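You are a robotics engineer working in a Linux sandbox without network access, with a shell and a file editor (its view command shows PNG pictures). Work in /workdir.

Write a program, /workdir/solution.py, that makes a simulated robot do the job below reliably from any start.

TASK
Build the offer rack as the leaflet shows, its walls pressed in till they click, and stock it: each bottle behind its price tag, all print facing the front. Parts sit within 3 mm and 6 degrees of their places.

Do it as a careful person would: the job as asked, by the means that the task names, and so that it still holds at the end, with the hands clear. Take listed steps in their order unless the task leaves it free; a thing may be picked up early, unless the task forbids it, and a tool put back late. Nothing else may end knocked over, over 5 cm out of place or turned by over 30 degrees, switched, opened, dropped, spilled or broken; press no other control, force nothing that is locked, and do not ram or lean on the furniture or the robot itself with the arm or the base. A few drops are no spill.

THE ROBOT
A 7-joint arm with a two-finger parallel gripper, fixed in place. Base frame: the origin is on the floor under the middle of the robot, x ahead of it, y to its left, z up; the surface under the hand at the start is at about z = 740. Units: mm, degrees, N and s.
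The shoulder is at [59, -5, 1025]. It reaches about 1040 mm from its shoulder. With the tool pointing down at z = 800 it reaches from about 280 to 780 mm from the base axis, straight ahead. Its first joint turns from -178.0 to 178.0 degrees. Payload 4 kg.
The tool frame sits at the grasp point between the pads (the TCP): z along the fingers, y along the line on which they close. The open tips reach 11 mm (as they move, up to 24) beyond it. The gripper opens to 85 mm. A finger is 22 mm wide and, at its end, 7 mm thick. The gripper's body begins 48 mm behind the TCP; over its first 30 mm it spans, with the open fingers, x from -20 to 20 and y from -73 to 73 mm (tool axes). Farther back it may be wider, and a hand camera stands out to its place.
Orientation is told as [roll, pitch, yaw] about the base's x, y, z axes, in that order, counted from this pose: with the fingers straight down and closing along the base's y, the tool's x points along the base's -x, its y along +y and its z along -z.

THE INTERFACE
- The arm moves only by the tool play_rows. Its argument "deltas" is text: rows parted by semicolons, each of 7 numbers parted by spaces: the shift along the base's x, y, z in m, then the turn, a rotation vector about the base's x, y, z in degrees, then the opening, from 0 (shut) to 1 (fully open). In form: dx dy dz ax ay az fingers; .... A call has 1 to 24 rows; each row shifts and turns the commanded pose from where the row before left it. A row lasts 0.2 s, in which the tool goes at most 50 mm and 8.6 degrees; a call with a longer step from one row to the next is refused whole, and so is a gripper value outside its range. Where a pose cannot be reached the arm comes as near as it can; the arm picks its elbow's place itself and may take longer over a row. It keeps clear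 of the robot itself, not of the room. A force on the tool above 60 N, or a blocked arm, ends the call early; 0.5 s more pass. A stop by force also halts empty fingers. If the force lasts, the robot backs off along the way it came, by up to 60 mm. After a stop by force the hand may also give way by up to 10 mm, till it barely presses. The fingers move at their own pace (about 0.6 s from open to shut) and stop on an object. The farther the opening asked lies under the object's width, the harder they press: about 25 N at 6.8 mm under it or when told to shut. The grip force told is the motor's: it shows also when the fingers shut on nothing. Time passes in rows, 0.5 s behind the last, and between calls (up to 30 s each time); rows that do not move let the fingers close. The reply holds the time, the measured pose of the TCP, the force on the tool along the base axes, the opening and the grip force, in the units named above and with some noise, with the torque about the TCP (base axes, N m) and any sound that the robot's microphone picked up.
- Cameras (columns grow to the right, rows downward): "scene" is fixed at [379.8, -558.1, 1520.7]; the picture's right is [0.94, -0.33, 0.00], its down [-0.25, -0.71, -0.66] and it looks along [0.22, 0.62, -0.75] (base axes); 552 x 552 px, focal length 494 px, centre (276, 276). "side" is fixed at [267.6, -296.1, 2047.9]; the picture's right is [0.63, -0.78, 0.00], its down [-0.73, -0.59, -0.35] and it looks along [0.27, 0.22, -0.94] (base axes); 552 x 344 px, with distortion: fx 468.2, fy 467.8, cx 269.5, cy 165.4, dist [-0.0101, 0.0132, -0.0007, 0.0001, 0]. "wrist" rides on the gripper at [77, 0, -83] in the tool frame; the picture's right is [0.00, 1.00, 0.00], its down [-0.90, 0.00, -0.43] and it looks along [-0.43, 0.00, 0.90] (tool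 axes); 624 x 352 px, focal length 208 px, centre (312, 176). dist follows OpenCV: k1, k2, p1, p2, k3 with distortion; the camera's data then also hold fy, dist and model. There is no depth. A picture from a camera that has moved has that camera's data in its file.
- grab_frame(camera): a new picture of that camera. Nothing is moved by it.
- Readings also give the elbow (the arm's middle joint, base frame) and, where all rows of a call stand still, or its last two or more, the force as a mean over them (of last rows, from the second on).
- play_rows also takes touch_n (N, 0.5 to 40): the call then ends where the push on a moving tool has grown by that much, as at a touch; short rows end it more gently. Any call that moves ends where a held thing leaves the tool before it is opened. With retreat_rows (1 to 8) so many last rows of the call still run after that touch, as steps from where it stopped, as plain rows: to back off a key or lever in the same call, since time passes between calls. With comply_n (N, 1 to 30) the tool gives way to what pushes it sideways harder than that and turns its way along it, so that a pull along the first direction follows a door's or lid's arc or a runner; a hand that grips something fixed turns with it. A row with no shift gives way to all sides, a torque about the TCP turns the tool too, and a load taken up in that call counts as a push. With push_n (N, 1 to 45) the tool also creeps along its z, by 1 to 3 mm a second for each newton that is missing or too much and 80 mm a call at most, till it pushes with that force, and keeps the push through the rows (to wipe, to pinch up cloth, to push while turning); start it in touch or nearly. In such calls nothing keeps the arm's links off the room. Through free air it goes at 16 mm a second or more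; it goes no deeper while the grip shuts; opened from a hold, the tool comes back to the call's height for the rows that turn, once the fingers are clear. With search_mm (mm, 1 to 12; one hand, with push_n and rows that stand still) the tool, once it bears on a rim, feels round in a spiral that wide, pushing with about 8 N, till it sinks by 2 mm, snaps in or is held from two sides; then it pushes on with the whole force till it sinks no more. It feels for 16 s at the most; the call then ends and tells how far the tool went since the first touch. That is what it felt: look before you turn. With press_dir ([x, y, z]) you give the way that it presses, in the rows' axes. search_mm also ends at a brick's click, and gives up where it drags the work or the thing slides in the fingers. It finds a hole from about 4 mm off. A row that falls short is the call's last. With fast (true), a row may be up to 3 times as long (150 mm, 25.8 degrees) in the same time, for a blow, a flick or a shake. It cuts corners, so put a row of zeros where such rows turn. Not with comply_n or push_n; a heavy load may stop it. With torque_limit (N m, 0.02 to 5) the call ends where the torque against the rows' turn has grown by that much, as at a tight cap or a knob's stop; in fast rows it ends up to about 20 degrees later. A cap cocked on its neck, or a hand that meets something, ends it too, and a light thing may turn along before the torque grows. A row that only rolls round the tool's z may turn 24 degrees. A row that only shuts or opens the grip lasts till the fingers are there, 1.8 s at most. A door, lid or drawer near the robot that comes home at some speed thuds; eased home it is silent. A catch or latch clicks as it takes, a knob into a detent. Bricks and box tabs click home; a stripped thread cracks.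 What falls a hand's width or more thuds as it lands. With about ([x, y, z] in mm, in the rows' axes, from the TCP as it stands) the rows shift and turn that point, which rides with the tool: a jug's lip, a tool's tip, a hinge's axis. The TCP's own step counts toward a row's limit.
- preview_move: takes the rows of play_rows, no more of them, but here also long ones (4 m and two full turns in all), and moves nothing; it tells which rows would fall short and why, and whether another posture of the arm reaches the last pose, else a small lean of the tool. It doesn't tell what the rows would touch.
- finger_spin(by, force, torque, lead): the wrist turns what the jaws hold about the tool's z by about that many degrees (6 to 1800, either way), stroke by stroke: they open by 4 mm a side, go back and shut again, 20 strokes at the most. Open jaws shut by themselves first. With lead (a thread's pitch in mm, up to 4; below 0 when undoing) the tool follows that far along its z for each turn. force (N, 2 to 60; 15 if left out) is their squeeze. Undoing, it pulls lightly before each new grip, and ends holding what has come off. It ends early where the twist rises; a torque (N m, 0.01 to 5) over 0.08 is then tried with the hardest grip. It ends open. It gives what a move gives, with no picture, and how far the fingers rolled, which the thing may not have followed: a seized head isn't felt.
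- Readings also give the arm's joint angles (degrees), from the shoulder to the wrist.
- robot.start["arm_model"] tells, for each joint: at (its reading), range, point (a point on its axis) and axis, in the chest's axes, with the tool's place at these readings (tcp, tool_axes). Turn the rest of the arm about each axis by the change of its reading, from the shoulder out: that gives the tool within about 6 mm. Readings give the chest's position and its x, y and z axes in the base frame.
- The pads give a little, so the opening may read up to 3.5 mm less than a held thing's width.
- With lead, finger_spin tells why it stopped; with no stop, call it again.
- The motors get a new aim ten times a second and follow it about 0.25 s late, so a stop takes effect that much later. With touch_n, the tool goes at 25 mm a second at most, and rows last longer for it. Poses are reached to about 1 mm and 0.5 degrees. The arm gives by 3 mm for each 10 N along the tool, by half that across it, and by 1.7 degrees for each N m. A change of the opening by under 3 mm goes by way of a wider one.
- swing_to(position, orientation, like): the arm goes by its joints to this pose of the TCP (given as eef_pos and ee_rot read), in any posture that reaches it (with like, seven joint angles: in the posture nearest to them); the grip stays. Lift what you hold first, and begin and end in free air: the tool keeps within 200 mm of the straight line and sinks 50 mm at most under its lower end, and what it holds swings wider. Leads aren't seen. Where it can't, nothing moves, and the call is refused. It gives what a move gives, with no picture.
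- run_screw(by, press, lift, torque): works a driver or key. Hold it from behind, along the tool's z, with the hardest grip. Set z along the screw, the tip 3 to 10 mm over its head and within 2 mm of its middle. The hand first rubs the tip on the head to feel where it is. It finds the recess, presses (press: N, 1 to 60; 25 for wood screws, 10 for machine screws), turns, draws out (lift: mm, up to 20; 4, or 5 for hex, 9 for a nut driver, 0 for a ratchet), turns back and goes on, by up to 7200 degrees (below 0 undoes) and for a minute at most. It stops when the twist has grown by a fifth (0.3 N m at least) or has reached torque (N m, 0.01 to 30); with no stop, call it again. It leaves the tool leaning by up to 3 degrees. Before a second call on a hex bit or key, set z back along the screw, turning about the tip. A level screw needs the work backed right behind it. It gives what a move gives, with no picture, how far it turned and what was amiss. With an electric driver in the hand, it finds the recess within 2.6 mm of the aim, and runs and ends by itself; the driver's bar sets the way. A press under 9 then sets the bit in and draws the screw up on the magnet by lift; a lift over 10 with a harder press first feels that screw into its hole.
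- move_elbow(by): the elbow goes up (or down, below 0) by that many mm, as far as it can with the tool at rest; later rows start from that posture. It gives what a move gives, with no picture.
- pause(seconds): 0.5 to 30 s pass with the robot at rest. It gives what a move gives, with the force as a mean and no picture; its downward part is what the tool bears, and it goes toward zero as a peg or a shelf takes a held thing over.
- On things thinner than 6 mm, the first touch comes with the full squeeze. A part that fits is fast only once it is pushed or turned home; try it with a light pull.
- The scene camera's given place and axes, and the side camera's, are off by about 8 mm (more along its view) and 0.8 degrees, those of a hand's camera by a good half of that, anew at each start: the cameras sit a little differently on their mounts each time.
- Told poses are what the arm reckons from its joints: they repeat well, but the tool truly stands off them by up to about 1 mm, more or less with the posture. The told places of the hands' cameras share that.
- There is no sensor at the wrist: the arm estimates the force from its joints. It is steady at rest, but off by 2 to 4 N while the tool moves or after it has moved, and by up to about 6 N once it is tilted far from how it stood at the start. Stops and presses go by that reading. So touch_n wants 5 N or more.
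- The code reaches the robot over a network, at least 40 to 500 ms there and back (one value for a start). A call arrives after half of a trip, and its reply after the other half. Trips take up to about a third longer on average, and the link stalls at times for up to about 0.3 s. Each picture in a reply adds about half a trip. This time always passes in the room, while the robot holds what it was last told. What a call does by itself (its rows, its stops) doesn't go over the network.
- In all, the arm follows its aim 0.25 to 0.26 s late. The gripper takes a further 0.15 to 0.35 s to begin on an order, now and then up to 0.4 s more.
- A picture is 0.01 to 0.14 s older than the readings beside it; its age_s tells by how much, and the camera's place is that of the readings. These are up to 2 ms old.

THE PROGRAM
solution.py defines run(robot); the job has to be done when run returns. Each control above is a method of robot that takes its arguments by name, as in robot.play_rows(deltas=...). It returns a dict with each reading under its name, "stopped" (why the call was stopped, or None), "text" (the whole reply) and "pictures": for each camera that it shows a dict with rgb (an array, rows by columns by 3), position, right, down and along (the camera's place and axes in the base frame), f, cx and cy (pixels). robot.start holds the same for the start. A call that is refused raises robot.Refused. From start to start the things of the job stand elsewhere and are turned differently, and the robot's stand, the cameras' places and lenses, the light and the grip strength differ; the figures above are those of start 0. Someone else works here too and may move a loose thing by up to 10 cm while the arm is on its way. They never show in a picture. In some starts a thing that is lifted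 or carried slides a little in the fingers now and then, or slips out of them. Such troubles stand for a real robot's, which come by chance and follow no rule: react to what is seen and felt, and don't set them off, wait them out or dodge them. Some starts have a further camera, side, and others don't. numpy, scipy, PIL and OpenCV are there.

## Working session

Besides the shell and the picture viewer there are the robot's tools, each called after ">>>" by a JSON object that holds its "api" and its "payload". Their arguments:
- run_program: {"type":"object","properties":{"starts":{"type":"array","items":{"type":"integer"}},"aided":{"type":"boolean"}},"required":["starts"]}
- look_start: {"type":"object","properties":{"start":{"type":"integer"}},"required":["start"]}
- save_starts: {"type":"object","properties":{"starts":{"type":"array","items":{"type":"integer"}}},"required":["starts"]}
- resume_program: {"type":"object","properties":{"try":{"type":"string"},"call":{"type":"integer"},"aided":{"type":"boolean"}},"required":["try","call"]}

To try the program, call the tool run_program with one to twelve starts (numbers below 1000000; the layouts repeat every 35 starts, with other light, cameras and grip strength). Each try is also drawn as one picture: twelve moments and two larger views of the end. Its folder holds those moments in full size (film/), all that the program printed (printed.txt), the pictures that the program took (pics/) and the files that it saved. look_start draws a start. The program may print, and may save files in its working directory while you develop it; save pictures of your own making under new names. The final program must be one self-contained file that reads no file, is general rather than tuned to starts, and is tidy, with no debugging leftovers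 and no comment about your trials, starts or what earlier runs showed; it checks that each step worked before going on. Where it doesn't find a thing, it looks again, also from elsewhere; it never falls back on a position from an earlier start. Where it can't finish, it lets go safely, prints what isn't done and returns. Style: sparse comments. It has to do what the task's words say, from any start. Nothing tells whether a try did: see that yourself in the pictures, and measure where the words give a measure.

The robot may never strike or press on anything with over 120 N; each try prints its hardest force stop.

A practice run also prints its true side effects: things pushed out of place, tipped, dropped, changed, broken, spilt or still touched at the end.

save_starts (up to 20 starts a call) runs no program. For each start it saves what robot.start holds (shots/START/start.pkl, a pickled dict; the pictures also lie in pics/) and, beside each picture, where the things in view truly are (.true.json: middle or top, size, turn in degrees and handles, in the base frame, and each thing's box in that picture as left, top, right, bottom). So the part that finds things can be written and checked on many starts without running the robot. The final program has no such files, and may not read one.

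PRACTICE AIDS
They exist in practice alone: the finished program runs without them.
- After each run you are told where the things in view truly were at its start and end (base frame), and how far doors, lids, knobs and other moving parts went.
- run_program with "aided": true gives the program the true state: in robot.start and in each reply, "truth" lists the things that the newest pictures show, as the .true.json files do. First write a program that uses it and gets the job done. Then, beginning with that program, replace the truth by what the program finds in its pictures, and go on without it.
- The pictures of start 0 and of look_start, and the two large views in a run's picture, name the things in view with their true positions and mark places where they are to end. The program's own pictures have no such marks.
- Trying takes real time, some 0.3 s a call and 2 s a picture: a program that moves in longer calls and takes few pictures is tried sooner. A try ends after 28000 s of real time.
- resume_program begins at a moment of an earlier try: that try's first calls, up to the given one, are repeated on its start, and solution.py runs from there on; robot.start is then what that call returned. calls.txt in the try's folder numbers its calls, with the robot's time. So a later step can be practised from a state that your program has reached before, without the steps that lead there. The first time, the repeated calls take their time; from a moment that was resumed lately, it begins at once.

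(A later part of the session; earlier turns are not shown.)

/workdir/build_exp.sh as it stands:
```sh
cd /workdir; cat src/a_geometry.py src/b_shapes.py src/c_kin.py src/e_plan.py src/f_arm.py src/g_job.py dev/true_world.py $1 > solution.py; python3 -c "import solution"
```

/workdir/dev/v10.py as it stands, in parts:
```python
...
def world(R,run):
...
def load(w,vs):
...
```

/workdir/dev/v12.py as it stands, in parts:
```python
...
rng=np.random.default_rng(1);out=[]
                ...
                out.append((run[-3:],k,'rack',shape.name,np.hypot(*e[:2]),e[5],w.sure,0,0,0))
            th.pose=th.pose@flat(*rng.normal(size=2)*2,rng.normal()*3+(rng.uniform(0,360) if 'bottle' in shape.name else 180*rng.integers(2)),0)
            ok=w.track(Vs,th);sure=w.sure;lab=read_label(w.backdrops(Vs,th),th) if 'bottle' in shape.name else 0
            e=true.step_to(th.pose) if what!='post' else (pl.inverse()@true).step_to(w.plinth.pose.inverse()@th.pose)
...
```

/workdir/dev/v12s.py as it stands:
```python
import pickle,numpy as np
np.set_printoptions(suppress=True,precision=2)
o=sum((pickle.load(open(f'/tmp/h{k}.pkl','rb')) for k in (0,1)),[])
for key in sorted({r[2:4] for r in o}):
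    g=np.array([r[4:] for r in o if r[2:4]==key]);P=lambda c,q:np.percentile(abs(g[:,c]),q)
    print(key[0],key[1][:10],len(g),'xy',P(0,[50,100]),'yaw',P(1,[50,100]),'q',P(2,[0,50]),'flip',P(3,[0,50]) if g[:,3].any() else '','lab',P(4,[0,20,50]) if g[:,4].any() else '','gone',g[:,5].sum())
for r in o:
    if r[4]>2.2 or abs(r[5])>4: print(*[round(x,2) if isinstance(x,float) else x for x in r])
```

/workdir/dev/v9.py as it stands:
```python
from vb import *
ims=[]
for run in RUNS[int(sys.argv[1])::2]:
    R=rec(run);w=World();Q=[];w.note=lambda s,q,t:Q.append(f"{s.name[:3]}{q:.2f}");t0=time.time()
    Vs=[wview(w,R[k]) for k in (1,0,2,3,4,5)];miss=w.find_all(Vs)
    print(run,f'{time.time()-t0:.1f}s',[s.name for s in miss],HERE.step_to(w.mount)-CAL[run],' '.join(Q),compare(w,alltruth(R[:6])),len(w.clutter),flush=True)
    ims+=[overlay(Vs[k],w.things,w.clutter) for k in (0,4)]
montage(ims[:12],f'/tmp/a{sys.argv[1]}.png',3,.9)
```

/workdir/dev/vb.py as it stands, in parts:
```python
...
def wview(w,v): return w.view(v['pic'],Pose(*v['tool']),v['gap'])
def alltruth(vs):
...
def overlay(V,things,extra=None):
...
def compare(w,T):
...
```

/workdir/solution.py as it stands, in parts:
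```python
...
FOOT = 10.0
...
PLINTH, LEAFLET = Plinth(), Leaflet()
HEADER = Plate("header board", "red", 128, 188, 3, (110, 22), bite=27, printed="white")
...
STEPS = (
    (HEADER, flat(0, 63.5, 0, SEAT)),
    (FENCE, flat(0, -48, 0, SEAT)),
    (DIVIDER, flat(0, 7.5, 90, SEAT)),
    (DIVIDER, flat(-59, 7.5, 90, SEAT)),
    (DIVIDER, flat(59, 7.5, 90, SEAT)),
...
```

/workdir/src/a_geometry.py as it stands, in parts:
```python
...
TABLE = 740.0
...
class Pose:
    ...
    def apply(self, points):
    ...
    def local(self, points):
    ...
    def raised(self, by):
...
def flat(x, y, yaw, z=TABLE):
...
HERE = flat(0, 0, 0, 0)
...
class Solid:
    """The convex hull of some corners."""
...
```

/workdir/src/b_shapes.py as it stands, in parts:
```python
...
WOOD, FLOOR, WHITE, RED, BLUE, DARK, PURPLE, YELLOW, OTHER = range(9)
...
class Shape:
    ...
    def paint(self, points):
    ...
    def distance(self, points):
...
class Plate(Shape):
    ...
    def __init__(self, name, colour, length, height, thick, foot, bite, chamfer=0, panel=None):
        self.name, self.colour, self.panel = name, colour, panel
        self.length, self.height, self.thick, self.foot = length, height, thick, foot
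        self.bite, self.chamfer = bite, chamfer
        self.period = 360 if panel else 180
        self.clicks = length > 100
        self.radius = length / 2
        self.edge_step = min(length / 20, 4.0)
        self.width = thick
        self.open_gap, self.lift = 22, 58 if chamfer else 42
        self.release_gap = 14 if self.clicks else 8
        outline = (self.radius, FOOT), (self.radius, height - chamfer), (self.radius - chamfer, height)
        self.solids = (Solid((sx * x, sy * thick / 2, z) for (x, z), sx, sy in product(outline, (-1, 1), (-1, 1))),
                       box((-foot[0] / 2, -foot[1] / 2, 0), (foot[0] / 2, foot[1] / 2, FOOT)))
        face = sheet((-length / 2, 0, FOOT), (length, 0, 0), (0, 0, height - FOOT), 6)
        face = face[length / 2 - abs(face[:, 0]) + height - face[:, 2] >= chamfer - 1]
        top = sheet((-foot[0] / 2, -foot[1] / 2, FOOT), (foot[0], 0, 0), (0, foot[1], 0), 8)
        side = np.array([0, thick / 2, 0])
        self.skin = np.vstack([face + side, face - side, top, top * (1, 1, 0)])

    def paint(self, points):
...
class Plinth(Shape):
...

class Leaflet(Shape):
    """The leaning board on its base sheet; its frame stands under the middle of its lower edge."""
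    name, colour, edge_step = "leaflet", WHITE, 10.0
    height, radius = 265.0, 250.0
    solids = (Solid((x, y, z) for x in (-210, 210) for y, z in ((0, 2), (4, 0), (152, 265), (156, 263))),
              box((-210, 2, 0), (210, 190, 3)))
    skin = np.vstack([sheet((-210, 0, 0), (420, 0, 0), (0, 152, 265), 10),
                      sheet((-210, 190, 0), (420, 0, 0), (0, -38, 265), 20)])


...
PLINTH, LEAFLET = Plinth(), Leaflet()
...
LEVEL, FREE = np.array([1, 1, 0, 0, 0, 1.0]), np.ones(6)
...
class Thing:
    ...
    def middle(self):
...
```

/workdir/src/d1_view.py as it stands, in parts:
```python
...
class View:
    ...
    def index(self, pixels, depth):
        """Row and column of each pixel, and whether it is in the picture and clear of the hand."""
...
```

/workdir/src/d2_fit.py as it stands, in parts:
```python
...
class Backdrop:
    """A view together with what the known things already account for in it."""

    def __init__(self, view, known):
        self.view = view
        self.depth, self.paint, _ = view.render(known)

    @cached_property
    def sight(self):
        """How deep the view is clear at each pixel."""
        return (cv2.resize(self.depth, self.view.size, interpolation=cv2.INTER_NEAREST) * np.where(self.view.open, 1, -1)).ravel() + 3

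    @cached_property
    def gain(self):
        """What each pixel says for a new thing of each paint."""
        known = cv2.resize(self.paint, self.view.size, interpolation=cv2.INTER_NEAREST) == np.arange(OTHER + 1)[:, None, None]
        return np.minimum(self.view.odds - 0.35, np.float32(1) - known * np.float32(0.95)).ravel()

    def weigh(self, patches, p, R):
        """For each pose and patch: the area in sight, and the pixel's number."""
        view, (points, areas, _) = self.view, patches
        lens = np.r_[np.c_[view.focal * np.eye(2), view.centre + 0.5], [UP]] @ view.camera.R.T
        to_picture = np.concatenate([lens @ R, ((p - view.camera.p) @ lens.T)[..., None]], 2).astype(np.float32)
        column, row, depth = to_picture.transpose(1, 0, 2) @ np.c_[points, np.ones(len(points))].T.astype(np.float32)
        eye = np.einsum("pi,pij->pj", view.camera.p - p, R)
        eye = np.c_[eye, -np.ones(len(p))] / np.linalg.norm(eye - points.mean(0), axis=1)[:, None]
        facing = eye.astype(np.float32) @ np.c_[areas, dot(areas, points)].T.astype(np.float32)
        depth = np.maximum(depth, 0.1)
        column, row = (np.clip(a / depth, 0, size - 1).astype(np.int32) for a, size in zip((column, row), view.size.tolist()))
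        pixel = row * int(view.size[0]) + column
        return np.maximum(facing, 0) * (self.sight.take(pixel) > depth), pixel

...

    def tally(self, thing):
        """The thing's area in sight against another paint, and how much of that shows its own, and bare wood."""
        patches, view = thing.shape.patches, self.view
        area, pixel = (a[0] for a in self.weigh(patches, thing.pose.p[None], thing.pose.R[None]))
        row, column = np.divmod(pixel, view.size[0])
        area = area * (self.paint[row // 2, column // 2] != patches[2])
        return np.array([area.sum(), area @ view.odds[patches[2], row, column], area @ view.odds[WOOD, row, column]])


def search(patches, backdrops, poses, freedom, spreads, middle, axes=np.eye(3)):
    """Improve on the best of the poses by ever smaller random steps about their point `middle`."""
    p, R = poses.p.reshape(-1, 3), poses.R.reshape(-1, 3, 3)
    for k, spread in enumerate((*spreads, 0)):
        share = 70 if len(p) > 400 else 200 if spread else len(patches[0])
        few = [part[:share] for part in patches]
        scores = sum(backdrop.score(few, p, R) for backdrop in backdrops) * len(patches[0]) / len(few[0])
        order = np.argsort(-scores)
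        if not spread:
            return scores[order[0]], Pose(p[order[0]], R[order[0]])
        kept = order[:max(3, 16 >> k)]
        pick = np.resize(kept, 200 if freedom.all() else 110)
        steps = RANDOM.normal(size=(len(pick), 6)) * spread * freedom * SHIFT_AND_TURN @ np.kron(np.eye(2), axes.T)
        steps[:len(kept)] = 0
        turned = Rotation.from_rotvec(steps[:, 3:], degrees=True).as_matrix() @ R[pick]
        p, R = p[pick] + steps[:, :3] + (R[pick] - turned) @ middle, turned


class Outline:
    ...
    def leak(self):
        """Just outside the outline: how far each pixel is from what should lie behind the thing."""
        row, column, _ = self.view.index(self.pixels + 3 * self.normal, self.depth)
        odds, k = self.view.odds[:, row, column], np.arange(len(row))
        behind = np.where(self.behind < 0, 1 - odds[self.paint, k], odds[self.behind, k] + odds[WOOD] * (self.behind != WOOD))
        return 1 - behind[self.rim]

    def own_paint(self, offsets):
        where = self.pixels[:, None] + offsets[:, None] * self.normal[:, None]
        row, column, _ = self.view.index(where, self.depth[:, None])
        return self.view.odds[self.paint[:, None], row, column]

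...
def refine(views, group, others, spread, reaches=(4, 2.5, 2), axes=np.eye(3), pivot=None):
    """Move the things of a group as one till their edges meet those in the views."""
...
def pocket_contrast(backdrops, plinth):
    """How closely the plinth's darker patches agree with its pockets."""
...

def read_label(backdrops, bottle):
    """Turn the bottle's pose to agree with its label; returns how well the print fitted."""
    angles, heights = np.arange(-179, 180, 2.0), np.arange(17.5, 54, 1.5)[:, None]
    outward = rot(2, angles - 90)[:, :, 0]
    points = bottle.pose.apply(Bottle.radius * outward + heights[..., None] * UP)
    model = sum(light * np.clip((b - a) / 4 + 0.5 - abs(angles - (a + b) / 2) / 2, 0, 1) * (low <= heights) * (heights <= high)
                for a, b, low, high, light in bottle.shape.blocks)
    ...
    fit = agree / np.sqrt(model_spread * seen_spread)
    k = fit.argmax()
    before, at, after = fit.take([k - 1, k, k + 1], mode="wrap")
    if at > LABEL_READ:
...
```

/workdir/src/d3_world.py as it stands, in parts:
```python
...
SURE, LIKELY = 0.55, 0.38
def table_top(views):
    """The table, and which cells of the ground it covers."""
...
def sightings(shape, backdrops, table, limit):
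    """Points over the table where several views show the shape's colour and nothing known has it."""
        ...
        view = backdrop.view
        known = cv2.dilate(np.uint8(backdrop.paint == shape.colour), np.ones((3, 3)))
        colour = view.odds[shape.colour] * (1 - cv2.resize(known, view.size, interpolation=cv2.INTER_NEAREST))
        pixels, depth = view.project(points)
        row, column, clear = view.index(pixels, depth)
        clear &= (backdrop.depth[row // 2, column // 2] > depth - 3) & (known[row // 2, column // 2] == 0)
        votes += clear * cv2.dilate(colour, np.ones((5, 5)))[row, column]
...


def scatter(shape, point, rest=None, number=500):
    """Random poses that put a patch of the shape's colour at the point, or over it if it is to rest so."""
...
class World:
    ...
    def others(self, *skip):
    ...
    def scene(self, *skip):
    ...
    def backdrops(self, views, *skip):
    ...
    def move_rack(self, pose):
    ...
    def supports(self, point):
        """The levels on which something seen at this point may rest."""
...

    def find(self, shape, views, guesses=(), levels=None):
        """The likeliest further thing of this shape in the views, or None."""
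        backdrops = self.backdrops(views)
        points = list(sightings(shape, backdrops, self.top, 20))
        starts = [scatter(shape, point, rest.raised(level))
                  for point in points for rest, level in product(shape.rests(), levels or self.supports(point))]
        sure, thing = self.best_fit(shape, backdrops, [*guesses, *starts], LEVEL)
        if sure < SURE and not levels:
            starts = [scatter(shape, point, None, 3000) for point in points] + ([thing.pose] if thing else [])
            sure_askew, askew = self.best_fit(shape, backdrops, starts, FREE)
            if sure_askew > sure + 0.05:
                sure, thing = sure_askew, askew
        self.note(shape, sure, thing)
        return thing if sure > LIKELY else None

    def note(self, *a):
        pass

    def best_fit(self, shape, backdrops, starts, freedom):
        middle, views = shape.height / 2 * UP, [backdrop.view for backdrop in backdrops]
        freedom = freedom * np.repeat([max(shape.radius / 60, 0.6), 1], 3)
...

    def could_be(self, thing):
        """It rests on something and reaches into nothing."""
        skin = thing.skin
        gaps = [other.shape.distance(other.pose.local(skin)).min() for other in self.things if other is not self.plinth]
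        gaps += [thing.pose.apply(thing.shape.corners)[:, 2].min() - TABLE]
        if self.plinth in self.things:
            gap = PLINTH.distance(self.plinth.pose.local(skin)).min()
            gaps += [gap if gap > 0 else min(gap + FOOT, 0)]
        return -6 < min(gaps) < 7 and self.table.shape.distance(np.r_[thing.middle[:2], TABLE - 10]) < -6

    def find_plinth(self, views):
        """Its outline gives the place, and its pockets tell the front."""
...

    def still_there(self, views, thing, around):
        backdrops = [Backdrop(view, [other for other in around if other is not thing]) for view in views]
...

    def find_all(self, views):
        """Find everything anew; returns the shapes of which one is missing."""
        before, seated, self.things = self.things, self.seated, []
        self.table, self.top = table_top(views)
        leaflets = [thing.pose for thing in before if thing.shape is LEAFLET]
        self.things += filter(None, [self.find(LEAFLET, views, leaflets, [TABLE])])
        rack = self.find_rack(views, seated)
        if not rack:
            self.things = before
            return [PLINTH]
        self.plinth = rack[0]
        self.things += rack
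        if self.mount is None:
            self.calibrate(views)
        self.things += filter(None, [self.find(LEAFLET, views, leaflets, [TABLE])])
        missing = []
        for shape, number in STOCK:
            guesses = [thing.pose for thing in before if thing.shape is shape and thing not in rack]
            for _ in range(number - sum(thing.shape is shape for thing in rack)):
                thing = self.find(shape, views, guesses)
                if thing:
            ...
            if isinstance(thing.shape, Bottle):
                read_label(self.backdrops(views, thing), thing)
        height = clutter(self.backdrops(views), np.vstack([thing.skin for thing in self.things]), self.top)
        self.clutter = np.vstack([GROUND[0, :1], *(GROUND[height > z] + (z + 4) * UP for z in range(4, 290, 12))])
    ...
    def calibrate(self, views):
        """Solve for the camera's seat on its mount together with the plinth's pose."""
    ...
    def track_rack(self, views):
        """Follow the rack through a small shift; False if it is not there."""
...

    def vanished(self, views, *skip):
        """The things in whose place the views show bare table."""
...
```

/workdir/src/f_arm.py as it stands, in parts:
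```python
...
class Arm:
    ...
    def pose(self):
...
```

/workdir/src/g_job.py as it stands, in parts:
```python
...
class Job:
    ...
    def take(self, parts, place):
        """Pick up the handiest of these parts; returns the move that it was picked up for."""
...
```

View /tmp/a.png

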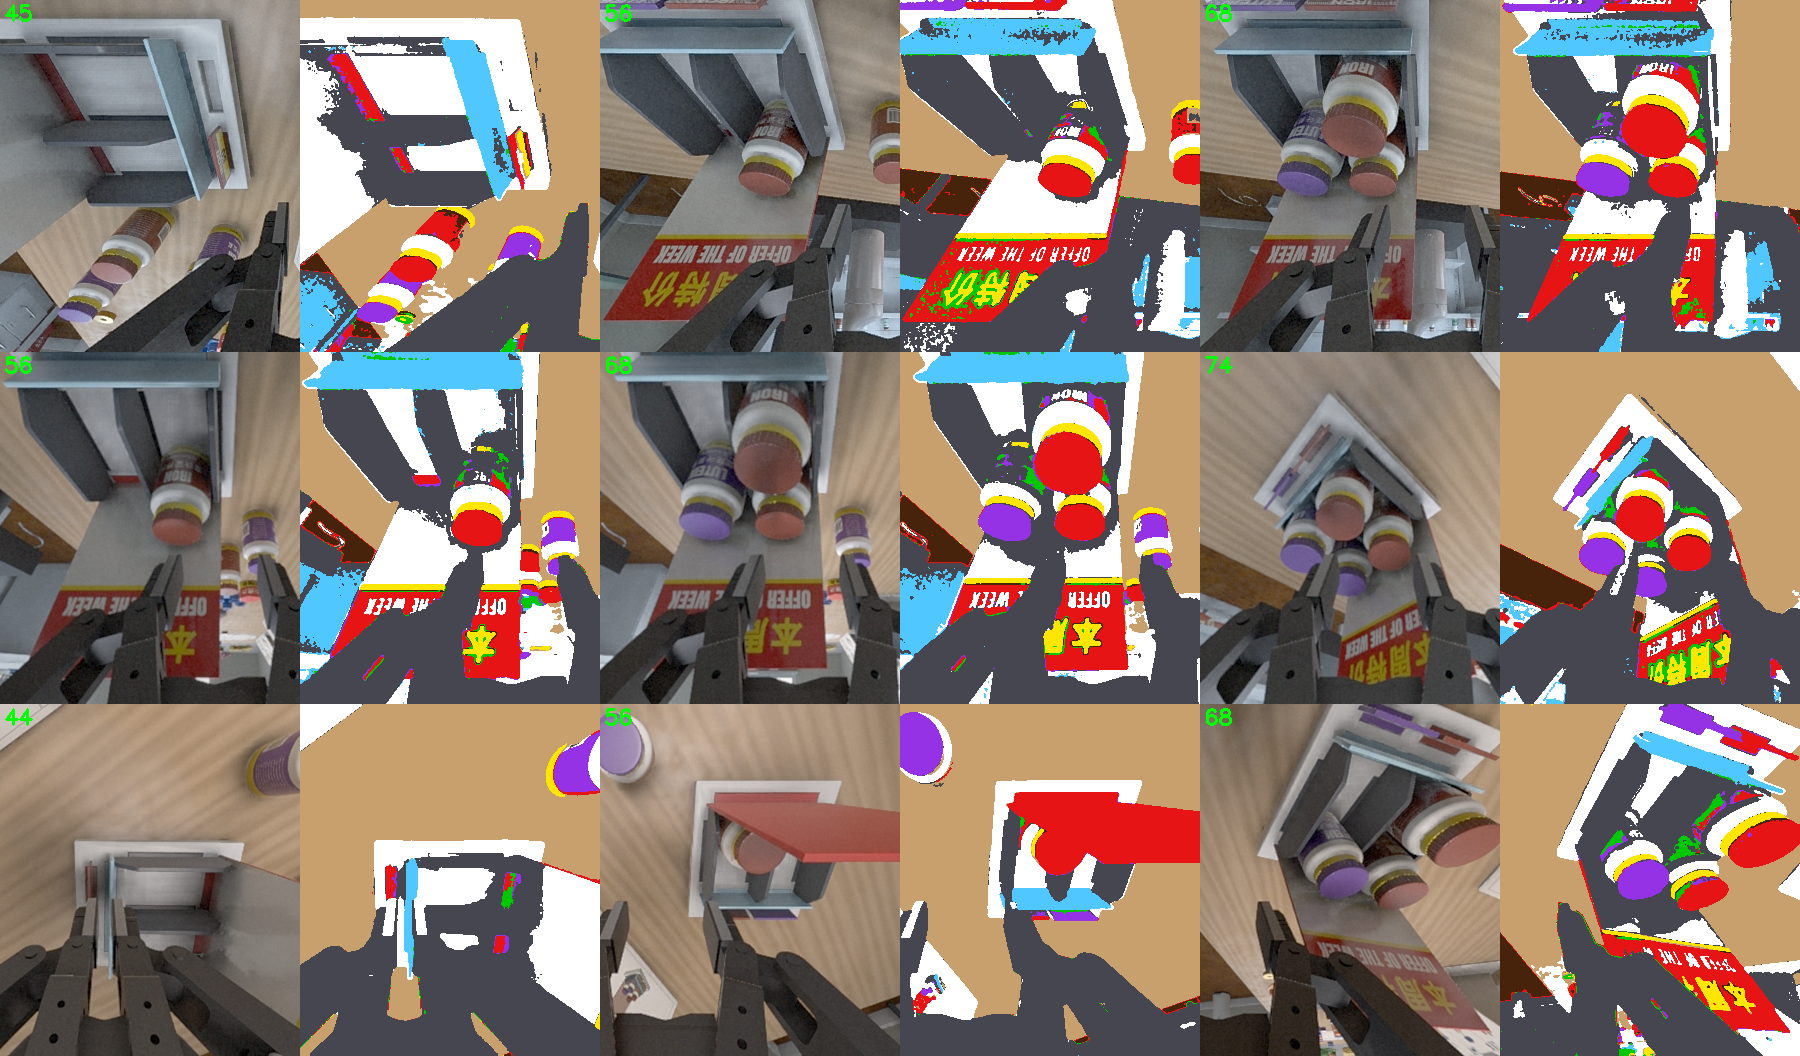

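```bash
cd /workdir && python3 - <<'E'
p='src/d2_fit.py';s=open(p).read()
old=s[s.index("    def tally(self, thing):"):s.index("def search(")]
new='''    def tally(self, thing):
        """The thing's area in sight against another paint, and how much of that shows its own, and bare wood."""
        patches, view = thing.shape.patches, self.view
        area, pixel = (a[0] for a in self.weigh(patches, thing.pose.p[None], thing.pose.R[None]))
        row, column = np.divmod(pixel, view.size[0])
        behind, odds = self.paint[row // 2, column // 2], view.odds[:, row, column]
        shadow = np.where((behind > WOOD) & (patches[2] != DARK), odds[DARK], 0)
        area = area * (behind != patches[2])
        return np.array([area @ (1 - shadow), area @ odds[patches[2], np.arange(len(row))], area @ odds[WOOD]])


'''
s=s.replace(old,new)
old=s[s.index("        behind = np.where(self.behind < 0"):s.index("    def own_paint")]
new='''        on_wood = self.behind == WOOD
        return np.where(on_wood, 1 - odds[WOOD], odds[self.paint, k])[self.rim]

'''
s=s.replace(old,new)
s=s.replace('''def read_label(backdrops, bottle):
    """Turn the bottle's pose to agree with its label; returns how well the print fitted."""''','''def read_label(backdrops, bottle, within=180):
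    """By what angle, up to `within`, the bottle's label is turned from its pose, and how well it fits then."""''')
old=s[s.index("    k = fit.argmax()"):]
new='''    k = (fit - (abs(np.arange(-180, 180, 2)) > within)).argmax()
    before, at, after = fit.take([k - 1, k, k + 1], mode="wrap")
    return 2 * (k - 90) + np.clip((before - after) / (before - 2 * at + after - 1e-9), -1, 1), at
'''
s=s.replace(old,new)
open(p,'w').write(s)
p='src/d3_world.py';s=open(p).read()
s=s.replace('''                read_label(self.backdrops(views, thing), thing)
''','''                thing.pose = thing.pose @ flat(0, 0, read_label(self.backdrops(views, thing), thing)[0], 0)
''')
open(p,'w').write(s)
p='dev/v12.py';s=open(p).read()
s=s.replace("rng.uniform(0,360) if 'bottle' in shape.name else 180*rng.integers(2))","0 if what=='post' else rng.uniform(0,360) if 'bottle' in shape.name else 180*rng.integers(2))")
s=s.replace("lab=read_label(w.backdrops(Vs,th),th) if 'bottle' in shape.name else 0","turn,lab=read_label(w.backdrops(Vs,th),th,20 if what=='post' else 180) if 'bottle' in shape.name else (0,0);th.pose=th.pose@flat(0,0,turn,0)")
open(p,'w').write(s)
E
cd dev; export OMP_NUM_THREADS=1; (python3 v12.py 0 & python3 v12.py 1; wait); python3 v12s.py | grep -v "^hover\|^pre\| hover \| pre "; (python3 v9.py 0 > /tmp/o0 2>&1 & python3 v9.py 1 > /tmp/o1 2>&1; wait); cat /tmp/o0 /tmp/o1 | sed 's/\[[-0-9. ]\+\]//; s/.small [a-z]* bottle e[0-3] [^,]*//g' | cut -c1-250
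```

```text
post divider 36 xy [0.62 4.02] yaw [0.23 0.65] q [0.55 0.66] flip  lab  gone 0.0
post front fenc 13 xy [0.83 1.79] yaw [0.33 1.06] q [0.76 0.79] flip  lab  gone 0.0
post header boa 15 xy [0.5  1.16] yaw [0.08 0.26] q [0.64 0.71] flip [0.24 0.27] lab  gone 0.0
post iron bottl 18 xy [0.88 2.72] yaw [1.14 8.59] q [0.52 0.59] flip  lab [0.35 0.53 0.67] gone 0.0
post iron price 10 xy [0.52 2.31] yaw [  0.29 172.31] q [0.4  0.44] flip [0.02 0.08] lab  gone 0.0
post lutein bot 18 xy [1.   2.66] yaw [ 0.65 19.96] q [0.52 0.64] flip  lab [0.2  0.59 0.68] gone 0.0
post lutein pri 10 xy [0.83 1.27] yaw [0.66 1.32] q [0.45 0.56] flip [0.01 0.05] lab  gone 0.0
rack divider 36 xy [0.86 1.88] yaw [0.19 0.35] q [0.49 0.71] flip  lab  gone 0.0
rack front fenc 13 xy [1.07 1.95] yaw [0.26 0.53] q [0.73 0.76] flip  lab  gone 0.0
rack header boa 15 xy [0.8  1.99] yaw [0.16 0.38] q [0.76 0.82] flip  lab  gone 0.0
rack iron bottl 18 xy [1.03 1.85] yaw [0.18 0.39] q [0.51 0.6 ] flip  lab  gone 0.0
rack iron price 10 xy [1.07 1.65] yaw [0.16 0.41] q [0.6  0.67] flip  lab  gone 0.0
rack lutein bot 18 xy [1.02 1.79] yaw [0.17 0.4 ] q [0.48 0.55] flip  lab  gone 0.0
rack lutein pri 10 xy [1.05 1.59] yaw [0.22 0.39] q [0.51 0.65] flip  lab  gone 0.0
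109 55 post iron bottle 2.72 -2.46 0.56 0.0 0.66 0
109 66 post lutein bottle 2.53 0.63 0.52 0.0 0.59 0
109 71 post lutein bottle 1.02 -19.96 0.56 0.0 0.2 0
112 25 post divider 4.02 0.29 0.66 0.0 0 0
112 37 post divider 2.79 0.45 0.63 0.0 0 0
112 43 post iron price tag 2.31 172.31 0.4 0.02 0 0
112 55 post iron bottle 2.1 8.59 0.53 0.0 -0.41 0
112 67 post lutein bottle 2.66 1.83 0.56 0.0 0.71 0
010_start101 11.9s []  lea0.83 pli0.84 lea0.28 hea0.71 lut0.74 lut0.73 iro0.68 iro0.68 fro0.50 div0.81 div0.75 div0.73 lut0.73 iro0.76 [] 14359
010_start103 14.5s []  lea0.81 pli0.90 lea0.61 hea0.62 lut0.57 lut0.45 iro0.54 iro0.46 fro0.56 div0.62 div0.61 div0.56 lut0.61 iro0.55 ['rack plinth e6 yaw-0 tilt0/0', 'brown price tag e462 yaw0 tilt101/0', 'small iron bottle e8 yaw1 tilt0/0', 'small
010_start105 11.4s []  lea0.72 pli0.90 lea0.00 hea0.70 lut0.67 lut0.65 iro0.73 iro0.70 fro0.72 div0.80 div0.77 div0.67 lut0.70 iro0.65 ['brown price tag e439 yaw29 tilt172/0'] 7738
010_start107 11.7s []  lea0.77 pli0.87 lea0.66 hea0.68 lut0.70 lut0.69 iro0.70 iro0.65 fro0.39 div0.68 div0.66 div0.79 lut0.60 iro0.55 [] 11609
010_start109 11.6s []  lea0.78 pli0.80 lea0.72 hea0.72 lut0.76 lut0.71 iro0.70 iro0.66 fro0.82 div0.76 div0.75 div0.77 lut0.70 iro0.74 [] 11748
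010_start111 11.1s []  lea0.80 pli0.76 lea0.56 hea0.67 lut0.76 lut0.65 iro0.71 iro0.70 fro0.75 div0.71 div0.68 div0.74 lut0.75 iro0.63 [] 12681
009_start0 11.0s []  lea0.75 pli0.93 lea0.00 hea0.66 lut0.66 lut0.64 iro0.70 iro0.67 fro0.67 div0.82 div0.78 div0.70 lut0.70 iro0.58 ['brown price tag e455 yaw35 tilt102/0'] 7470
009_start24 10.5s []  lea0.70 pli0.82 lea0.65 hea0.68 lut0.73 lut0.72 iro0.70 iro0.66 fro0.79 div0.72 div0.73 div0.84 lut0.67 iro0.68 [] 10760
010_start102 11.2s []  lea0.83 pli0.94 lea0.66 hea0.68 lut0.73 lut0.73 iro0.72 iro0.69 fro0.66 div0.78 div0.81 div0.76 lut0.71 iro0.63 [] 11406
010_start104 11.3s []  lea0.82 pli0.73 lea0.69 hea0.67 lut0.78 lut0.74 iro0.71 iro0.70 fro0.80 div0.78 div0.77 div0.80 lut0.82 iro0.69 [] 13523
010_start106 11.8s []  lea0.78 pli0.85 lea0.70 hea0.63 lut0.76 lut0.66 iro0.68 iro0.67 fro0.78 div0.84 div0.83 div0.80 lut0.70 iro0.52 ['purple price tag e1 yaw-180 tilt0/0'] 14191
010_start108 11.3s []  lea0.72 pli0.82 lea0.70 hea0.67 lut0.68 lut0.70 iro0.71 iro0.66 fro0.85 div0.78 div0.77 div0.81 lut0.72 iro0.66 [] 12096
010_start110 10.5s []  lea0.87 pli0.92 lea0.00 hea0.80 lut0.73 lut0.60 iro0.68 iro0.66 fro0.58 div0.73 div0.73 div0.70 lut0.79 iro0.56 [] 9814
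010_start112 10.8s []  lea0.85 pli0.91 lea0.55 hea0.59 lut0.76 lut0.70 iro0.68 iro0.65 fro0.75 div0.85 div0.83 div0.81 lut0.69 iro0.60 [] 11976
009_start19 10.3s []  lea0.69 pli0.88 lea0.21 hea0.79 lut0.74 lut0.72 iro0.68 iro0.66 fro0.69 div0.82 div0.81 div0.78 lut0.78 iro0.60 [] 13881
```

```bash
cd /workdir && python3 - <<'E'
p='src/d2_fit.py';s=open(p).read()
old=s[s.index("        on_wood = self.behind == WOOD"):s.index("    def own_paint")]
new='''        shadow = odds[DARK] * (self.behind != DARK) * (self.paint != DARK)
        behind = odds[self.behind, k] + (odds[WOOD] + shadow) * (self.behind != WOOD)
        return np.where(self.behind < 0, odds[self.paint, k], 1 - behind)[self.rim]

'''
s=s.replace(old,new);open(p,'w').write(s)
p='src/d3_world.py';s=open(p).read()
old=s[s.index("    def could_be("):s.index("    def find_plinth")]
new='''    def could_be(self, thing):
        """It rests on something and reaches into nothing."""
        skin, table = thing.skin, self.table.shape
        gaps = {other: other.shape.distance(other.pose.local(skin)).min() for other in self.things}
        if gaps.get(self.plinth, 1) < 0:
            gaps[self.plinth] = min(gaps[self.plinth] + FOOT, 0)
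        gaps[self.table] = thing.pose.apply(thing.shape.corners)[:, 2].min() - TABLE
        rests = any(gap < 7 for other, gap in gaps.items() if other.shape not in (LEAFLET, HEADER))
        return rests and min(gaps.values()) > -6 and table.distance(np.r_[thing.middle[:2], TABLE - 10]) < -6

'''
s=s.replace(old,new);open(p,'w').write(s)
E
cd dev; export OMP_NUM_THREADS=1; (python3 v12.py 0 & python3 v12.py 1; wait); python3 v12s.py | grep  "^post\|^rack.*bott"; (python3 v9.py 0 > /tmp/o0 2>&1 & python3 v9.py 1 > /tmp/o1 2>&1; wait); cat /tmp/o0 /tmp/o1 | sed 's/\[[-0-9. ]\+\]//; s/.small [a-z]* bottle e[0-3] [^,]*//g' | cut -c1-250 | grep "'"
cat > v13.py <<'E'
from v10 import *
for run in sys.argv[1:]:
    R=rec(run);w=world(R,run);vs=R[-6:];Q=[];w.note=lambda s,q,t:Q.append(f"{s.name[:3]}{q:.2f}")
    load(w,vs);pl=w.plinth.pose
    for sh,place in STEPS:
        for t in w.things:
            if t.shape is sh and np.linalg.norm((pl@place).p-t.pose.p)<4: t.place=place
    w.things.sort(key=lambda t:t.shape is not HEADER)
    Vs=[wview(w,v) for v in vs];t0=time.time();miss=w.find_all(Vs)
    print(run,round(time.time()-t0),[s.name for s in miss],' '.join(Q),compare(w,alltruth(vs)),[(t['name'],t['tilt']) for t in alltruth(vs) if t['tilt']>3])
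    montage([overlay(V,w.things) for V in Vs],f'/tmp/a_{run}.png',3,1)
E
(python3 v13.py 010_start105 010_start106 & python3 v13.py 010_start107 009_start19; wait)
```

```text
post divider 36 xy [0.62 4.02] yaw [0.23 0.65] q [0.4  0.55] flip  lab  gone 0.0
post front fenc 13 xy [0.83 1.79] yaw [0.33 1.06] q [0.76 0.79] flip  lab  gone 0.0
post header boa 15 xy [0.5  1.16] yaw [0.08 0.26] q [0.63 0.7 ] flip [0.24 0.27] lab  gone 0.0
post iron bottl 18 xy [0.88 2.72] yaw [1.14 8.59] q [0.46 0.53] flip  lab [0.35 0.53 0.67] gone 0.0
post iron price 10 xy [1.19 5.14] yaw [1.16 2.72] q [0.26 0.33] flip [0.02 0.08] lab  gone 0.0
post lutein bot 18 xy [1.   2.66] yaw [ 0.65 19.96] q [0.43 0.58] flip  lab [0.2  0.59 0.68] gone 0.0
post lutein pri 10 xy [0.83 3.87] yaw [0.66 4.09] q [0.31 0.44] flip [0.01 0.06] lab  gone 0.0
rack iron bottl 18 xy [1.03 1.85] yaw [0.18 0.39] q [0.51 0.6 ] flip  lab  gone 0.0
010_start103 13.8s []  lea0.81 pli0.90 lea0.61 hea0.62 lut0.57 lut0.45 iro0.54 iro0.46 fro0.56 div0.62 div0.61 div0.56 lut0.61 iro0.55 ['rack plinth e6 yaw-0 tilt0/0', 'brown price tag e462 yaw0 tilt101/0', 'small iron bottle e8 yaw1 tilt0/0', 'small
010_start106 12.0s []  lea0.78 pli0.85 lea0.70 hea0.63 lut0.76 lut0.66 iro0.68 iro0.66 fro0.78 div0.84 div0.83 div0.80 lut0.70 iro0.52 ['purple price tag e1 yaw-180 tilt0/0'] 14191
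010_start107 1 ['plinth'] lea0.85 hea0.00 ['grey divider e183 yaw84 tilt0/95'] [('grey divider', 95)]
009_start19 1 ['plinth'] lea0.74 hea0.00 ['blue front fence NONE'] [('blue front fence', 98)]
010_start105 1 ['plinth'] lea0.74 hea0.00 ['blue front fence NONE'] [('blue front fence', 98)]
010_start106 1 ['plinth'] lea0.74 hea0.00 ['grey divider e154 yaw-49 tilt0/95'] [('grey divider', 95)]
```

```bash
cd /workdir && sed -i 's/        rests = any(gap < 7 for other, gap in gaps.items() if other.shape not in (LEAFLET, HEADER))/        rests = self.plinth not in gaps or any(gap < 7 for other, gap in gaps.items() if other.shape not in (LEAFLET, HEADER))/' src/d3_world.py && cd dev && export OMP_NUM_THREADS=1; (python3 v13.py 010_start105 010_start106 & python3 v13.py 010_start107 009_start19; wait)
```

```text
010_start107 2 ['plinth'] lea0.85 hea0.33 ['grey divider e183 yaw84 tilt0/95'] [('grey divider', 95)]
009_start19 1 ['plinth'] lea0.74 hea0.29 ['blue front fence NONE'] [('blue front fence', 98)]
010_start105 2 ['plinth'] lea0.74 hea0.28 ['blue front fence NONE'] [('blue front fence', 98)]
010_start106 2 ['plinth'] lea0.74 hea0.27 ['grey divider e154 yaw-49 tilt0/95'] [('grey divider', 95)]
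```

```bash
cd /workdir && python3 - <<'E'
p='src/b_shapes.py';s=open(p).read()
s=s.replace('''class Leaflet(Shape):''','''class Rack(Shape):
    """The plinth together with what has been put on it."""
    name, colour, edge_step = "rack", WHITE, 7.0
    height, radius, skin = Plinth.height, Plinth.radius, Plinth.skin

    def __init__(self, parts):
        self.pieces = [(shape, place, solid) for shape, place in ((PLINTH, HERE), *parts) for solid in shape.solids]
        self.solids = [Solid(place.apply(solid.corners)) for _, place, solid in self.pieces]

    def paint(self, points):
        nearest = np.argmin([solid.distance(points) for solid in self.solids], 0)
        return np.choose(nearest, [shape.paint(place.local(points)) for shape, place, _ in self.pieces])


class Leaflet(Shape):''')
open(p,'w').write(s)
p='src/d3_world.py';s=open(p).read()
old=s[s.index("    def find_plinth"):s.index("    def still_there")]
new='''    def find_plinth(self, views, seated):
        """The plinth's pose, or None. While it is bare, only its pockets tell the front."""
        shape = Rack([(thing.shape, thing.place) for thing in seated]) if seated else PLINTH
        found = self.find(shape, views, [self.plinth.pose] if self.plinth else [], [TABLE])
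        if found is None or seated:
            return found and found.pose
        ways = [Thing(PLINTH, found.pose @ flat(0, 0, turn, 0)) for turn in (0, 90, 180, 270)]
        for way in ways:
            refine(views, [way], self.scene(), 4 * LEVEL)
        backdrops = self.backdrops(views)
        return max(ways, key=lambda way: pocket_contrast(backdrops, way)).pose

'''
s=s.replace(old,new)
old=s[s.index("    def still_there"):s.index("        missing = []")]
new='''    def find_all(self, views):
        """Find everything anew; returns the shapes of which one is missing."""
        before, seated, self.things = self.things, self.seated, []
        self.table, self.top = table_top(views)
        leaflets = [thing.pose for thing in before if thing.shape is LEAFLET]
        self.things += filter(None, [self.find(LEAFLET, views, leaflets, [TABLE])])
        pose = self.find_plinth(views, seated)
        if pose is None:
            self.things = before
            return [PLINTH]
        self.plinth = self.plinth or Thing(PLINTH, pose)
        self.things += [self.plinth, *seated]
        self.move_rack(pose)
        if self.mount is None:
            self.calibrate(views)
        self.track_rack(views)
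        self.things = self.others(*(thing for thing in seated if self.absent(views, thing)))
        rack = [self.plinth, *self.seated]
        self.things += filter(None, [self.find(LEAFLET, views, leaflets, [TABLE])])
'''
s=s.replace(old,new)
s=s.replace('''    def vanished(self''','''    def absent(self, views, thing):
        """A tag or bottle of the rack does not show where it should."""
        area, right, _ = sum(backdrop.tally(thing) for backdrop in self.backdrops(views, thing))
        return not thing.shape.clicks and right < 0.3 * (area - 300)

    def vanished(self''')
s=s.replace("def scatter(shape, point, rest=None, number=500):","def scatter(shape, point, rest, number):")
s=s.replace("scatter(shape, point, rest.raised(level))","scatter(shape, point, rest.raised(level), 1500 if shape.radius > 100 else 500)")
open(p,'w').write(s)
p='dev/v13.py';s=open(p).read()
s=s.replace("    Vs=[wview","    w.move_rack(pl@flat(60,-50,20,0))\n    Vs=[wview")
open(p,'w').write(s)
E
cd dev && export OMP_NUM_THREADS=1; (python3 v13.py 010_start105 010_start106 & python3 v13.py 010_start107 009_start19; wait)
```

```text
010_start107 9 [] lea0.85 rac0.51 lea0.68 lut0.69 lut0.68 iro0.69 iro0.63 div0.59 lut0.59 iro0.58 ['brown price tag e233 yaw167 tilt0/0'] [('grey divider', 95)]
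009_start19 10 [] lea0.75 rac0.51 lea0.32 lut0.71 lut0.68 iro0.67 iro0.63 fro0.87 div0.82 div0.81 div0.75 lut0.75 iro0.61 [] [('blue front fence', 98)]
010_start105 11 [] lea0.74 rac0.70 lea0.00 lut0.65 lut0.68 iro0.70 iro0.68 fro0.89 div0.80 div0.79 div0.68 lut0.68 iro0.50 [] [('blue front fence', 98)]
010_start106 9 [] lea0.73 rac0.54 lea0.70 lut0.75 lut0.66 iro0.69 iro0.66 div0.72 lut0.71 iro0.53 ['purple price tag e1 yaw-180 tilt0/0'] [('grey divider', 95)]
```

```bash
cd /workdir && rm -f /tmp/a.png && cp /tmp/a_010_start107.png /tmp/a.png
```

```text
(no output)
```

View /tmp/a.png

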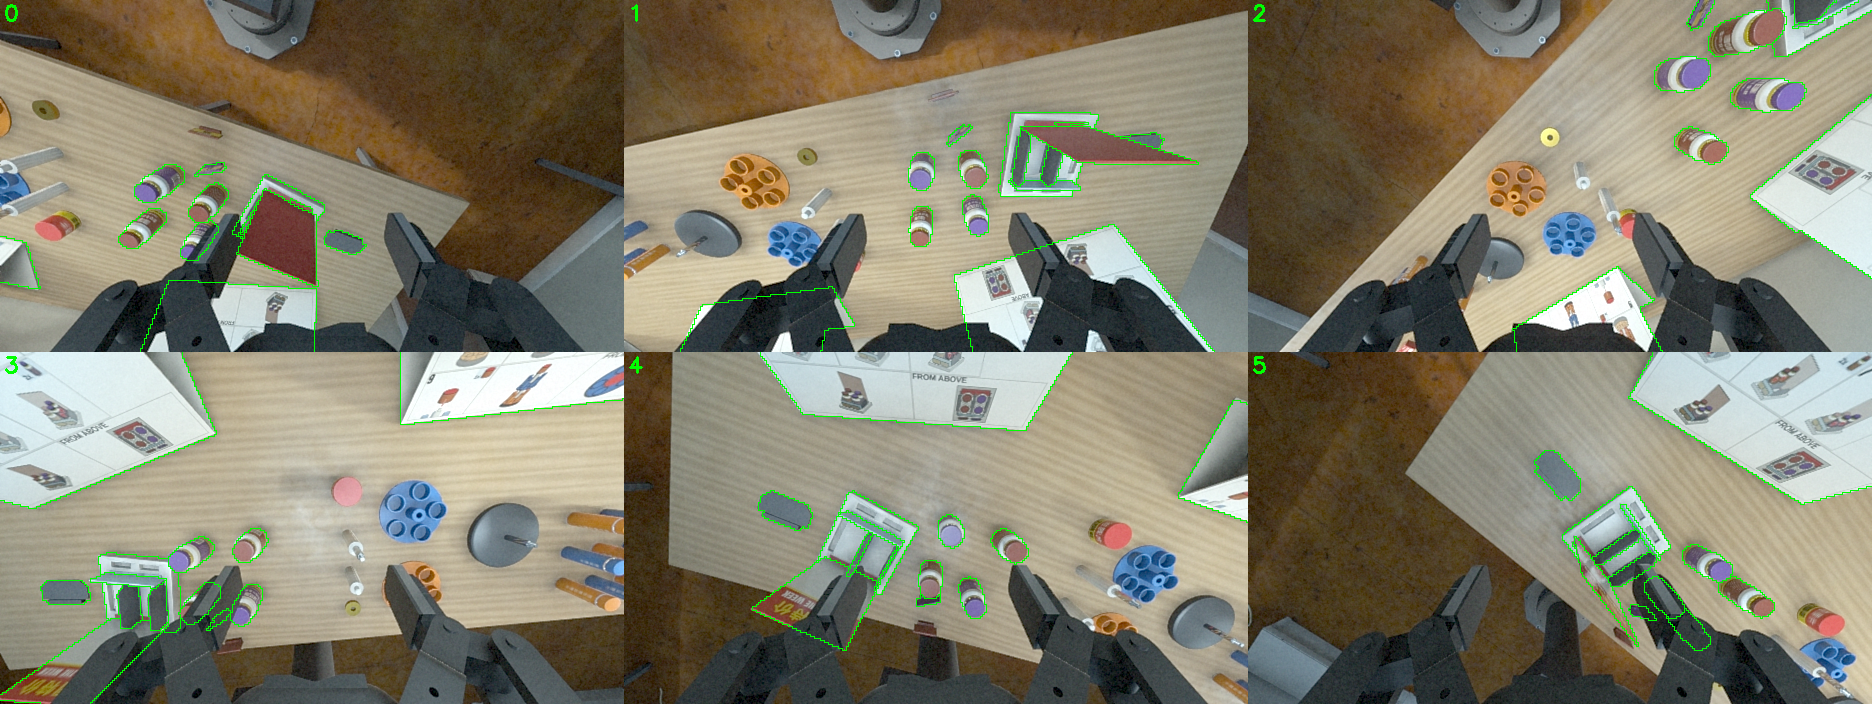

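```bash
cd /workdir && python3 - <<'E'
p='src/d2_fit.py';s=open(p).read()
old=s[s.index("    @cached_property\n    def gain"):s.index("    def weigh")]
new='''    @cached_property
    def known(self):
        """For each paint, the pixels at and around known things of that paint."""
        wide = [cv2.dilate(np.uint8(self.paint == paint), np.ones((3, 3))) for paint in range(OTHER + 1)]
        return np.repeat(np.repeat(np.array(wide, bool), 2, 1), 2, 2)

    @cached_property
    def gain(self):
        """What each pixel says for a new thing of each paint."""
        return np.minimum(self.view.odds - 0.35, np.float32(1) - self.known * np.float32(0.95)).ravel()

'''
s=s.replace(old,new)
s=s.replace("        area = area * (behind != patches[2])\n","        area = area * ~self.known[patches[2], row, column]\n")
open(p,'w').write(s)
p='src/d3_world.py';s=open(p).read()
s=s.replace('''        known = cv2.dilate(np.uint8(backdrop.paint == shape.colour), np.ones((3, 3)))
        colour = view.odds[shape.colour] * (1 - cv2.resize(known, view.size, interpolation=cv2.INTER_NEAREST))
''','''        known = backdrop.known[shape.colour]
        colour = view.odds[shape.colour] * ~known
''').replace("& (known[row // 2, column // 2] == 0)","& ~known[row, column]")
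old=s[s.index("    def find(self"):s.index("    def note(")]
new='''    def find(self, shape, views, guesses=(), levels=None):
        """The likeliest further thing of this shape in the views, or None. One that has stayed put is favoured."""
        backdrops = self.backdrops(views)
        sure, thing = max((self.best_fit(shape, backdrops, [guess], Thing(shape, guess).freedom) for guess in guesses),
                          key=lambda fit: fit[0], default=(0, None))
        sure += 0.15 * (sure > LIKELY)
        if sure < 0.75:
            points = list(sightings(shape, backdrops, self.top, 20))
            starts = [scatter(shape, point, rest.raised(level), 1500 if shape.radius > 100 else 500)
                      for point in points for rest, level in product(shape.rests(), levels or self.supports(point))]
            sure, thing = max((sure, thing), self.best_fit(shape, backdrops, starts, LEVEL), key=lambda fit: fit[0])
        if sure < SURE and not levels:
            starts = [scatter(shape, point, None, 3000) for point in points] + ([thing.pose] if thing else [])
            sure_askew, askew = self.best_fit(shape, backdrops, starts, FREE)
            if sure_askew > sure + 0.08:
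                sure, thing = sure_askew, askew
        self.note(shape, sure, thing)
        return thing if sure > LIKELY else None

'''
s=s.replace(old,new)
open(p,'w').write(s)
p='dev/v13.py';s=open(p).read()
s=s.replace("    Vs=[wview","    w.things=[w.plinth]+w.seated\n    Vs=[wview")
open(p,'w').write(s)
E
cd dev && export OMP_NUM_THREADS=1; (python3 v13.py 010_start105 010_start106 & python3 v13.py 010_start107 009_start19; wait);  (python3 v9.py 0 > /tmp/o0 2>&1 & python3 v9.py 1 > /tmp/o1 2>&1; wait); cat /tmp/o0 /tmp/o1 | sed 's/\[[-0-9. ]\+\]//; s/.small [a-z]* bottle e[0-3] [^,]*//g' | cut -c1-200
```

```text
010_start105 10 [] lea0.75 rac0.85 lea0.00 lut0.66 lut0.67 iro0.70 iro0.67 fro0.89 div0.80 div0.79 div0.68 lut0.68 iro0.50 [] [('blue front fence', 98)]
010_start106 9 [] lea0.72 rac0.57 lea0.66 lut0.75 lut0.67 iro0.69 iro0.66 div0.72 lut0.70 iro0.53 ['purple price tag e1 yaw-180 tilt0/0'] [('grey divider', 95)]
010_start107 9 [] lea0.85 rac0.50 lea0.65 lut0.69 lut0.68 iro0.69 iro0.63 div0.59 lut0.59 iro0.61 ['brown price tag e240 yaw-0 tilt124/0'] [('grey divider', 95)]
009_start19 10 [] lea0.74 rac0.51 lea0.48 lut0.70 lut0.68 iro0.67 iro0.62 fro0.87 div0.82 div0.81 div0.75 lut0.75 iro0.61 [] [('blue front fence', 98)]
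010_start101 12.0s []  lea0.83 pli0.84 lea0.42 hea0.71 lut0.73 lut0.71 iro0.68 iro0.69 fro0.48 div0.81 div0.75 div0.73 lut0.74 iro0.76 [] 10918
010_start103 14.3s []  lea0.81 pli0.90 lea0.61 hea0.62 lut0.57 lut0.46 iro0.55 iro0.53 fro0.56 div0.63 div0.61 div0.58 lut0.61 iro0.52 ['rack plinth e6 yaw-0 tilt0/0', 'brown price tag e6 yaw0 tilt0/0
010_start105 11.2s []  lea0.73 pli0.90 lea0.00 hea0.69 lut0.66 lut0.65 iro0.74 iro0.67 fro0.72 div0.79 div0.77 div0.68 lut0.70 iro0.51 [] 7442
010_start107 12.5s []  lea0.78 pli0.86 lea0.66 hea0.68 lut0.71 lut0.69 iro0.70 iro0.65 fro0.39 div0.68 div0.66 div0.78 lut0.60 iro0.55 [] 11548
010_start109 11.9s []  lea0.78 pli0.80 lea0.73 hea0.72 lut0.76 lut0.71 iro0.70 iro0.66 fro0.82 div0.76 div0.74 div0.77 lut0.70 iro0.74 [] 11748
010_start111 11.6s []  lea0.80 pli0.76 lea0.59 hea0.67 lut0.76 lut0.65 iro0.71 iro0.70 fro0.74 div0.71 div0.67 div0.73 lut0.75 iro0.63 [] 12676
009_start0 11.6s []  lea0.75 pli0.93 lea0.00 hea0.66 lut0.65 lut0.65 iro0.69 iro0.66 fro0.67 div0.82 div0.78 div0.71 lut0.70 iro0.49 [] 7238
009_start24 11.8s []  lea0.69 pli0.82 lea0.65 hea0.68 lut0.74 lut0.73 iro0.70 iro0.66 fro0.79 div0.72 div0.73 div0.83 lut0.67 iro0.68 ['leaflet e5 yaw0 tilt0/0'] 10764
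010_start102 10.6s []  lea0.83 pli0.94 lea0.57 hea0.68 lut0.73 lut0.72 iro0.71 iro0.70 fro0.66 div0.77 div0.81 div0.75 lut0.71 iro0.64 [] 11457
010_start104 10.6s []  lea0.82 pli0.73 lea0.69 hea0.67 lut0.78 lut0.73 iro0.70 iro0.70 fro0.80 div0.78 div0.77 div0.81 lut0.83 iro0.69 [] 13523
010_start106 11.5s []  lea0.78 pli0.85 lea0.67 hea0.63 lut0.76 lut0.66 iro0.69 iro0.68 fro0.77 div0.84 div0.82 div0.80 lut0.70 iro0.52 ['purple price tag e1 yaw-180 tilt0/0'] 14038
010_start108 11.2s []  lea0.72 pli0.82 lea0.70 hea0.67 lut0.68 lut0.69 iro0.71 iro0.66 fro0.85 div0.78 div0.77 div0.81 lut0.72 iro0.66 [] 12096
010_start110 10.6s []  lea0.87 pli0.92 lea0.00 hea0.80 lut0.73 lut0.60 iro0.68 iro0.65 fro0.57 div0.73 div0.73 div0.70 lut0.79 iro0.56 [] 9814
010_start112 11.2s []  lea0.86 pli0.91 lea0.58 hea0.58 lut0.77 lut0.71 iro0.68 iro0.66 fro0.76 div0.85 div0.83 div0.80 lut0.69 iro0.60 [] 11698
009_start19 11.2s []  lea0.66 pli0.88 lea0.30 hea0.79 lut0.74 lut0.72 iro0.68 iro0.68 fro0.69 div0.82 div0.81 div0.78 lut0.78 iro0.61 [] 13881
```

```bash
cd /workdir && sed -i 's|box((-foot\[0\] / 2, -foot\[1\] / 2, 0), (foot\[0\] / 2, foot\[1\] / 2, FOOT)))|box((-foot[0] / 2, -foot[1] / 2, 0), (foot[0] / 2, foot[1] / 2, FOOT + 0.2)))|' src/b_shapes.py && cd dev && export OMP_NUM_THREADS=1; (python3 v13.py 010_start105 010_start106 & python3 v13.py 010_start107 009_start19; wait); (python3 v12.py 0 & python3 v12.py 1; wait); python3 v12s.py | grep  "^post\|^rack"
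```

```text
010_start105 10 [] lea0.75 rac0.90 lea0.00 lut0.66 lut0.67 iro0.69 iro0.67 fro0.89 div0.80 div0.79 div0.68 lut0.68 iro0.49 [] [('blue front fence', 98)]
010_start106 9 [] lea0.73 rac0.60 lea0.71 lut0.75 lut0.66 iro0.70 iro0.66 div0.72 lut0.71 iro0.53 ['purple price tag e1 yaw-180 tilt0/0'] [('grey divider', 95)]
010_start107 9 [] lea0.85 rac0.59 lea0.66 lut0.69 lut0.68 iro0.70 iro0.62 div0.59 lut0.59 iro0.53 [] [('grey divider', 95)]
009_start19 10 [] lea0.75 rac0.58 lea0.40 lut0.71 lut0.68 iro0.67 iro0.62 fro0.86 div0.82 div0.81 div0.75 lut0.74 iro0.60 [] [('blue front fence', 98)]
post divider 36 xy [0.62 3.9 ] yaw [0.22 0.68] q [0.48 0.59] flip  lab  gone 0.0
post front fenc 13 xy [0.85 1.59] yaw [0.31 1.14] q [0.74 0.79] flip  lab  gone 0.0
post header boa 15 xy [0.53 1.15] yaw [0.08 0.25] q [0.63 0.69] flip [0.23 0.26] lab  gone 0.0
post iron bottl 18 xy [0.96 2.62] yaw [ 0.82 12.99] q [0.41 0.53] flip  lab [0.16 0.53 0.67] gone 0.0
post iron price 10 xy [0.75 2.5 ] yaw [  0.4  175.91] q [0.31 0.4 ] flip [0.02 0.08] lab  gone 0.0
post lutein bot 18 xy [0.96 2.65] yaw [ 0.71 21.69] q [0.43 0.58] flip  lab [0.17 0.59 0.68] gone 0.0
post lutein pri 10 xy [0.83 3.87] yaw [0.6  4.09] q [0.34 0.52] flip [0.   0.04] lab  gone 0.0
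rack divider 36 xy [0.87 1.89] yaw [0.19 0.39] q [0.5  0.72] flip  lab  gone 0.0
rack front fenc 13 xy [1.07 1.95] yaw [0.26 0.54] q [0.73 0.78] flip  lab  gone 0.0
rack header boa 15 xy [0.8  1.99] yaw [0.16 0.38] q [0.77 0.83] flip  lab  gone 0.0
rack iron bottl 18 xy [1.03 1.85] yaw [0.18 0.39] q [0.51 0.61] flip  lab  gone 0.0
rack iron price 10 xy [1.07 1.65] yaw [0.16 0.41] q [0.61 0.67] flip  lab  gone 0.0
rack lutein bot 18 xy [1.02 1.79] yaw [0.17 0.4 ] q [0.48 0.56] flip  lab  gone 0.0
rack lutein pri 10 xy [1.05 1.59] yaw [0.21 0.4 ] q [0.51 0.67] flip  lab  gone 0.0
```

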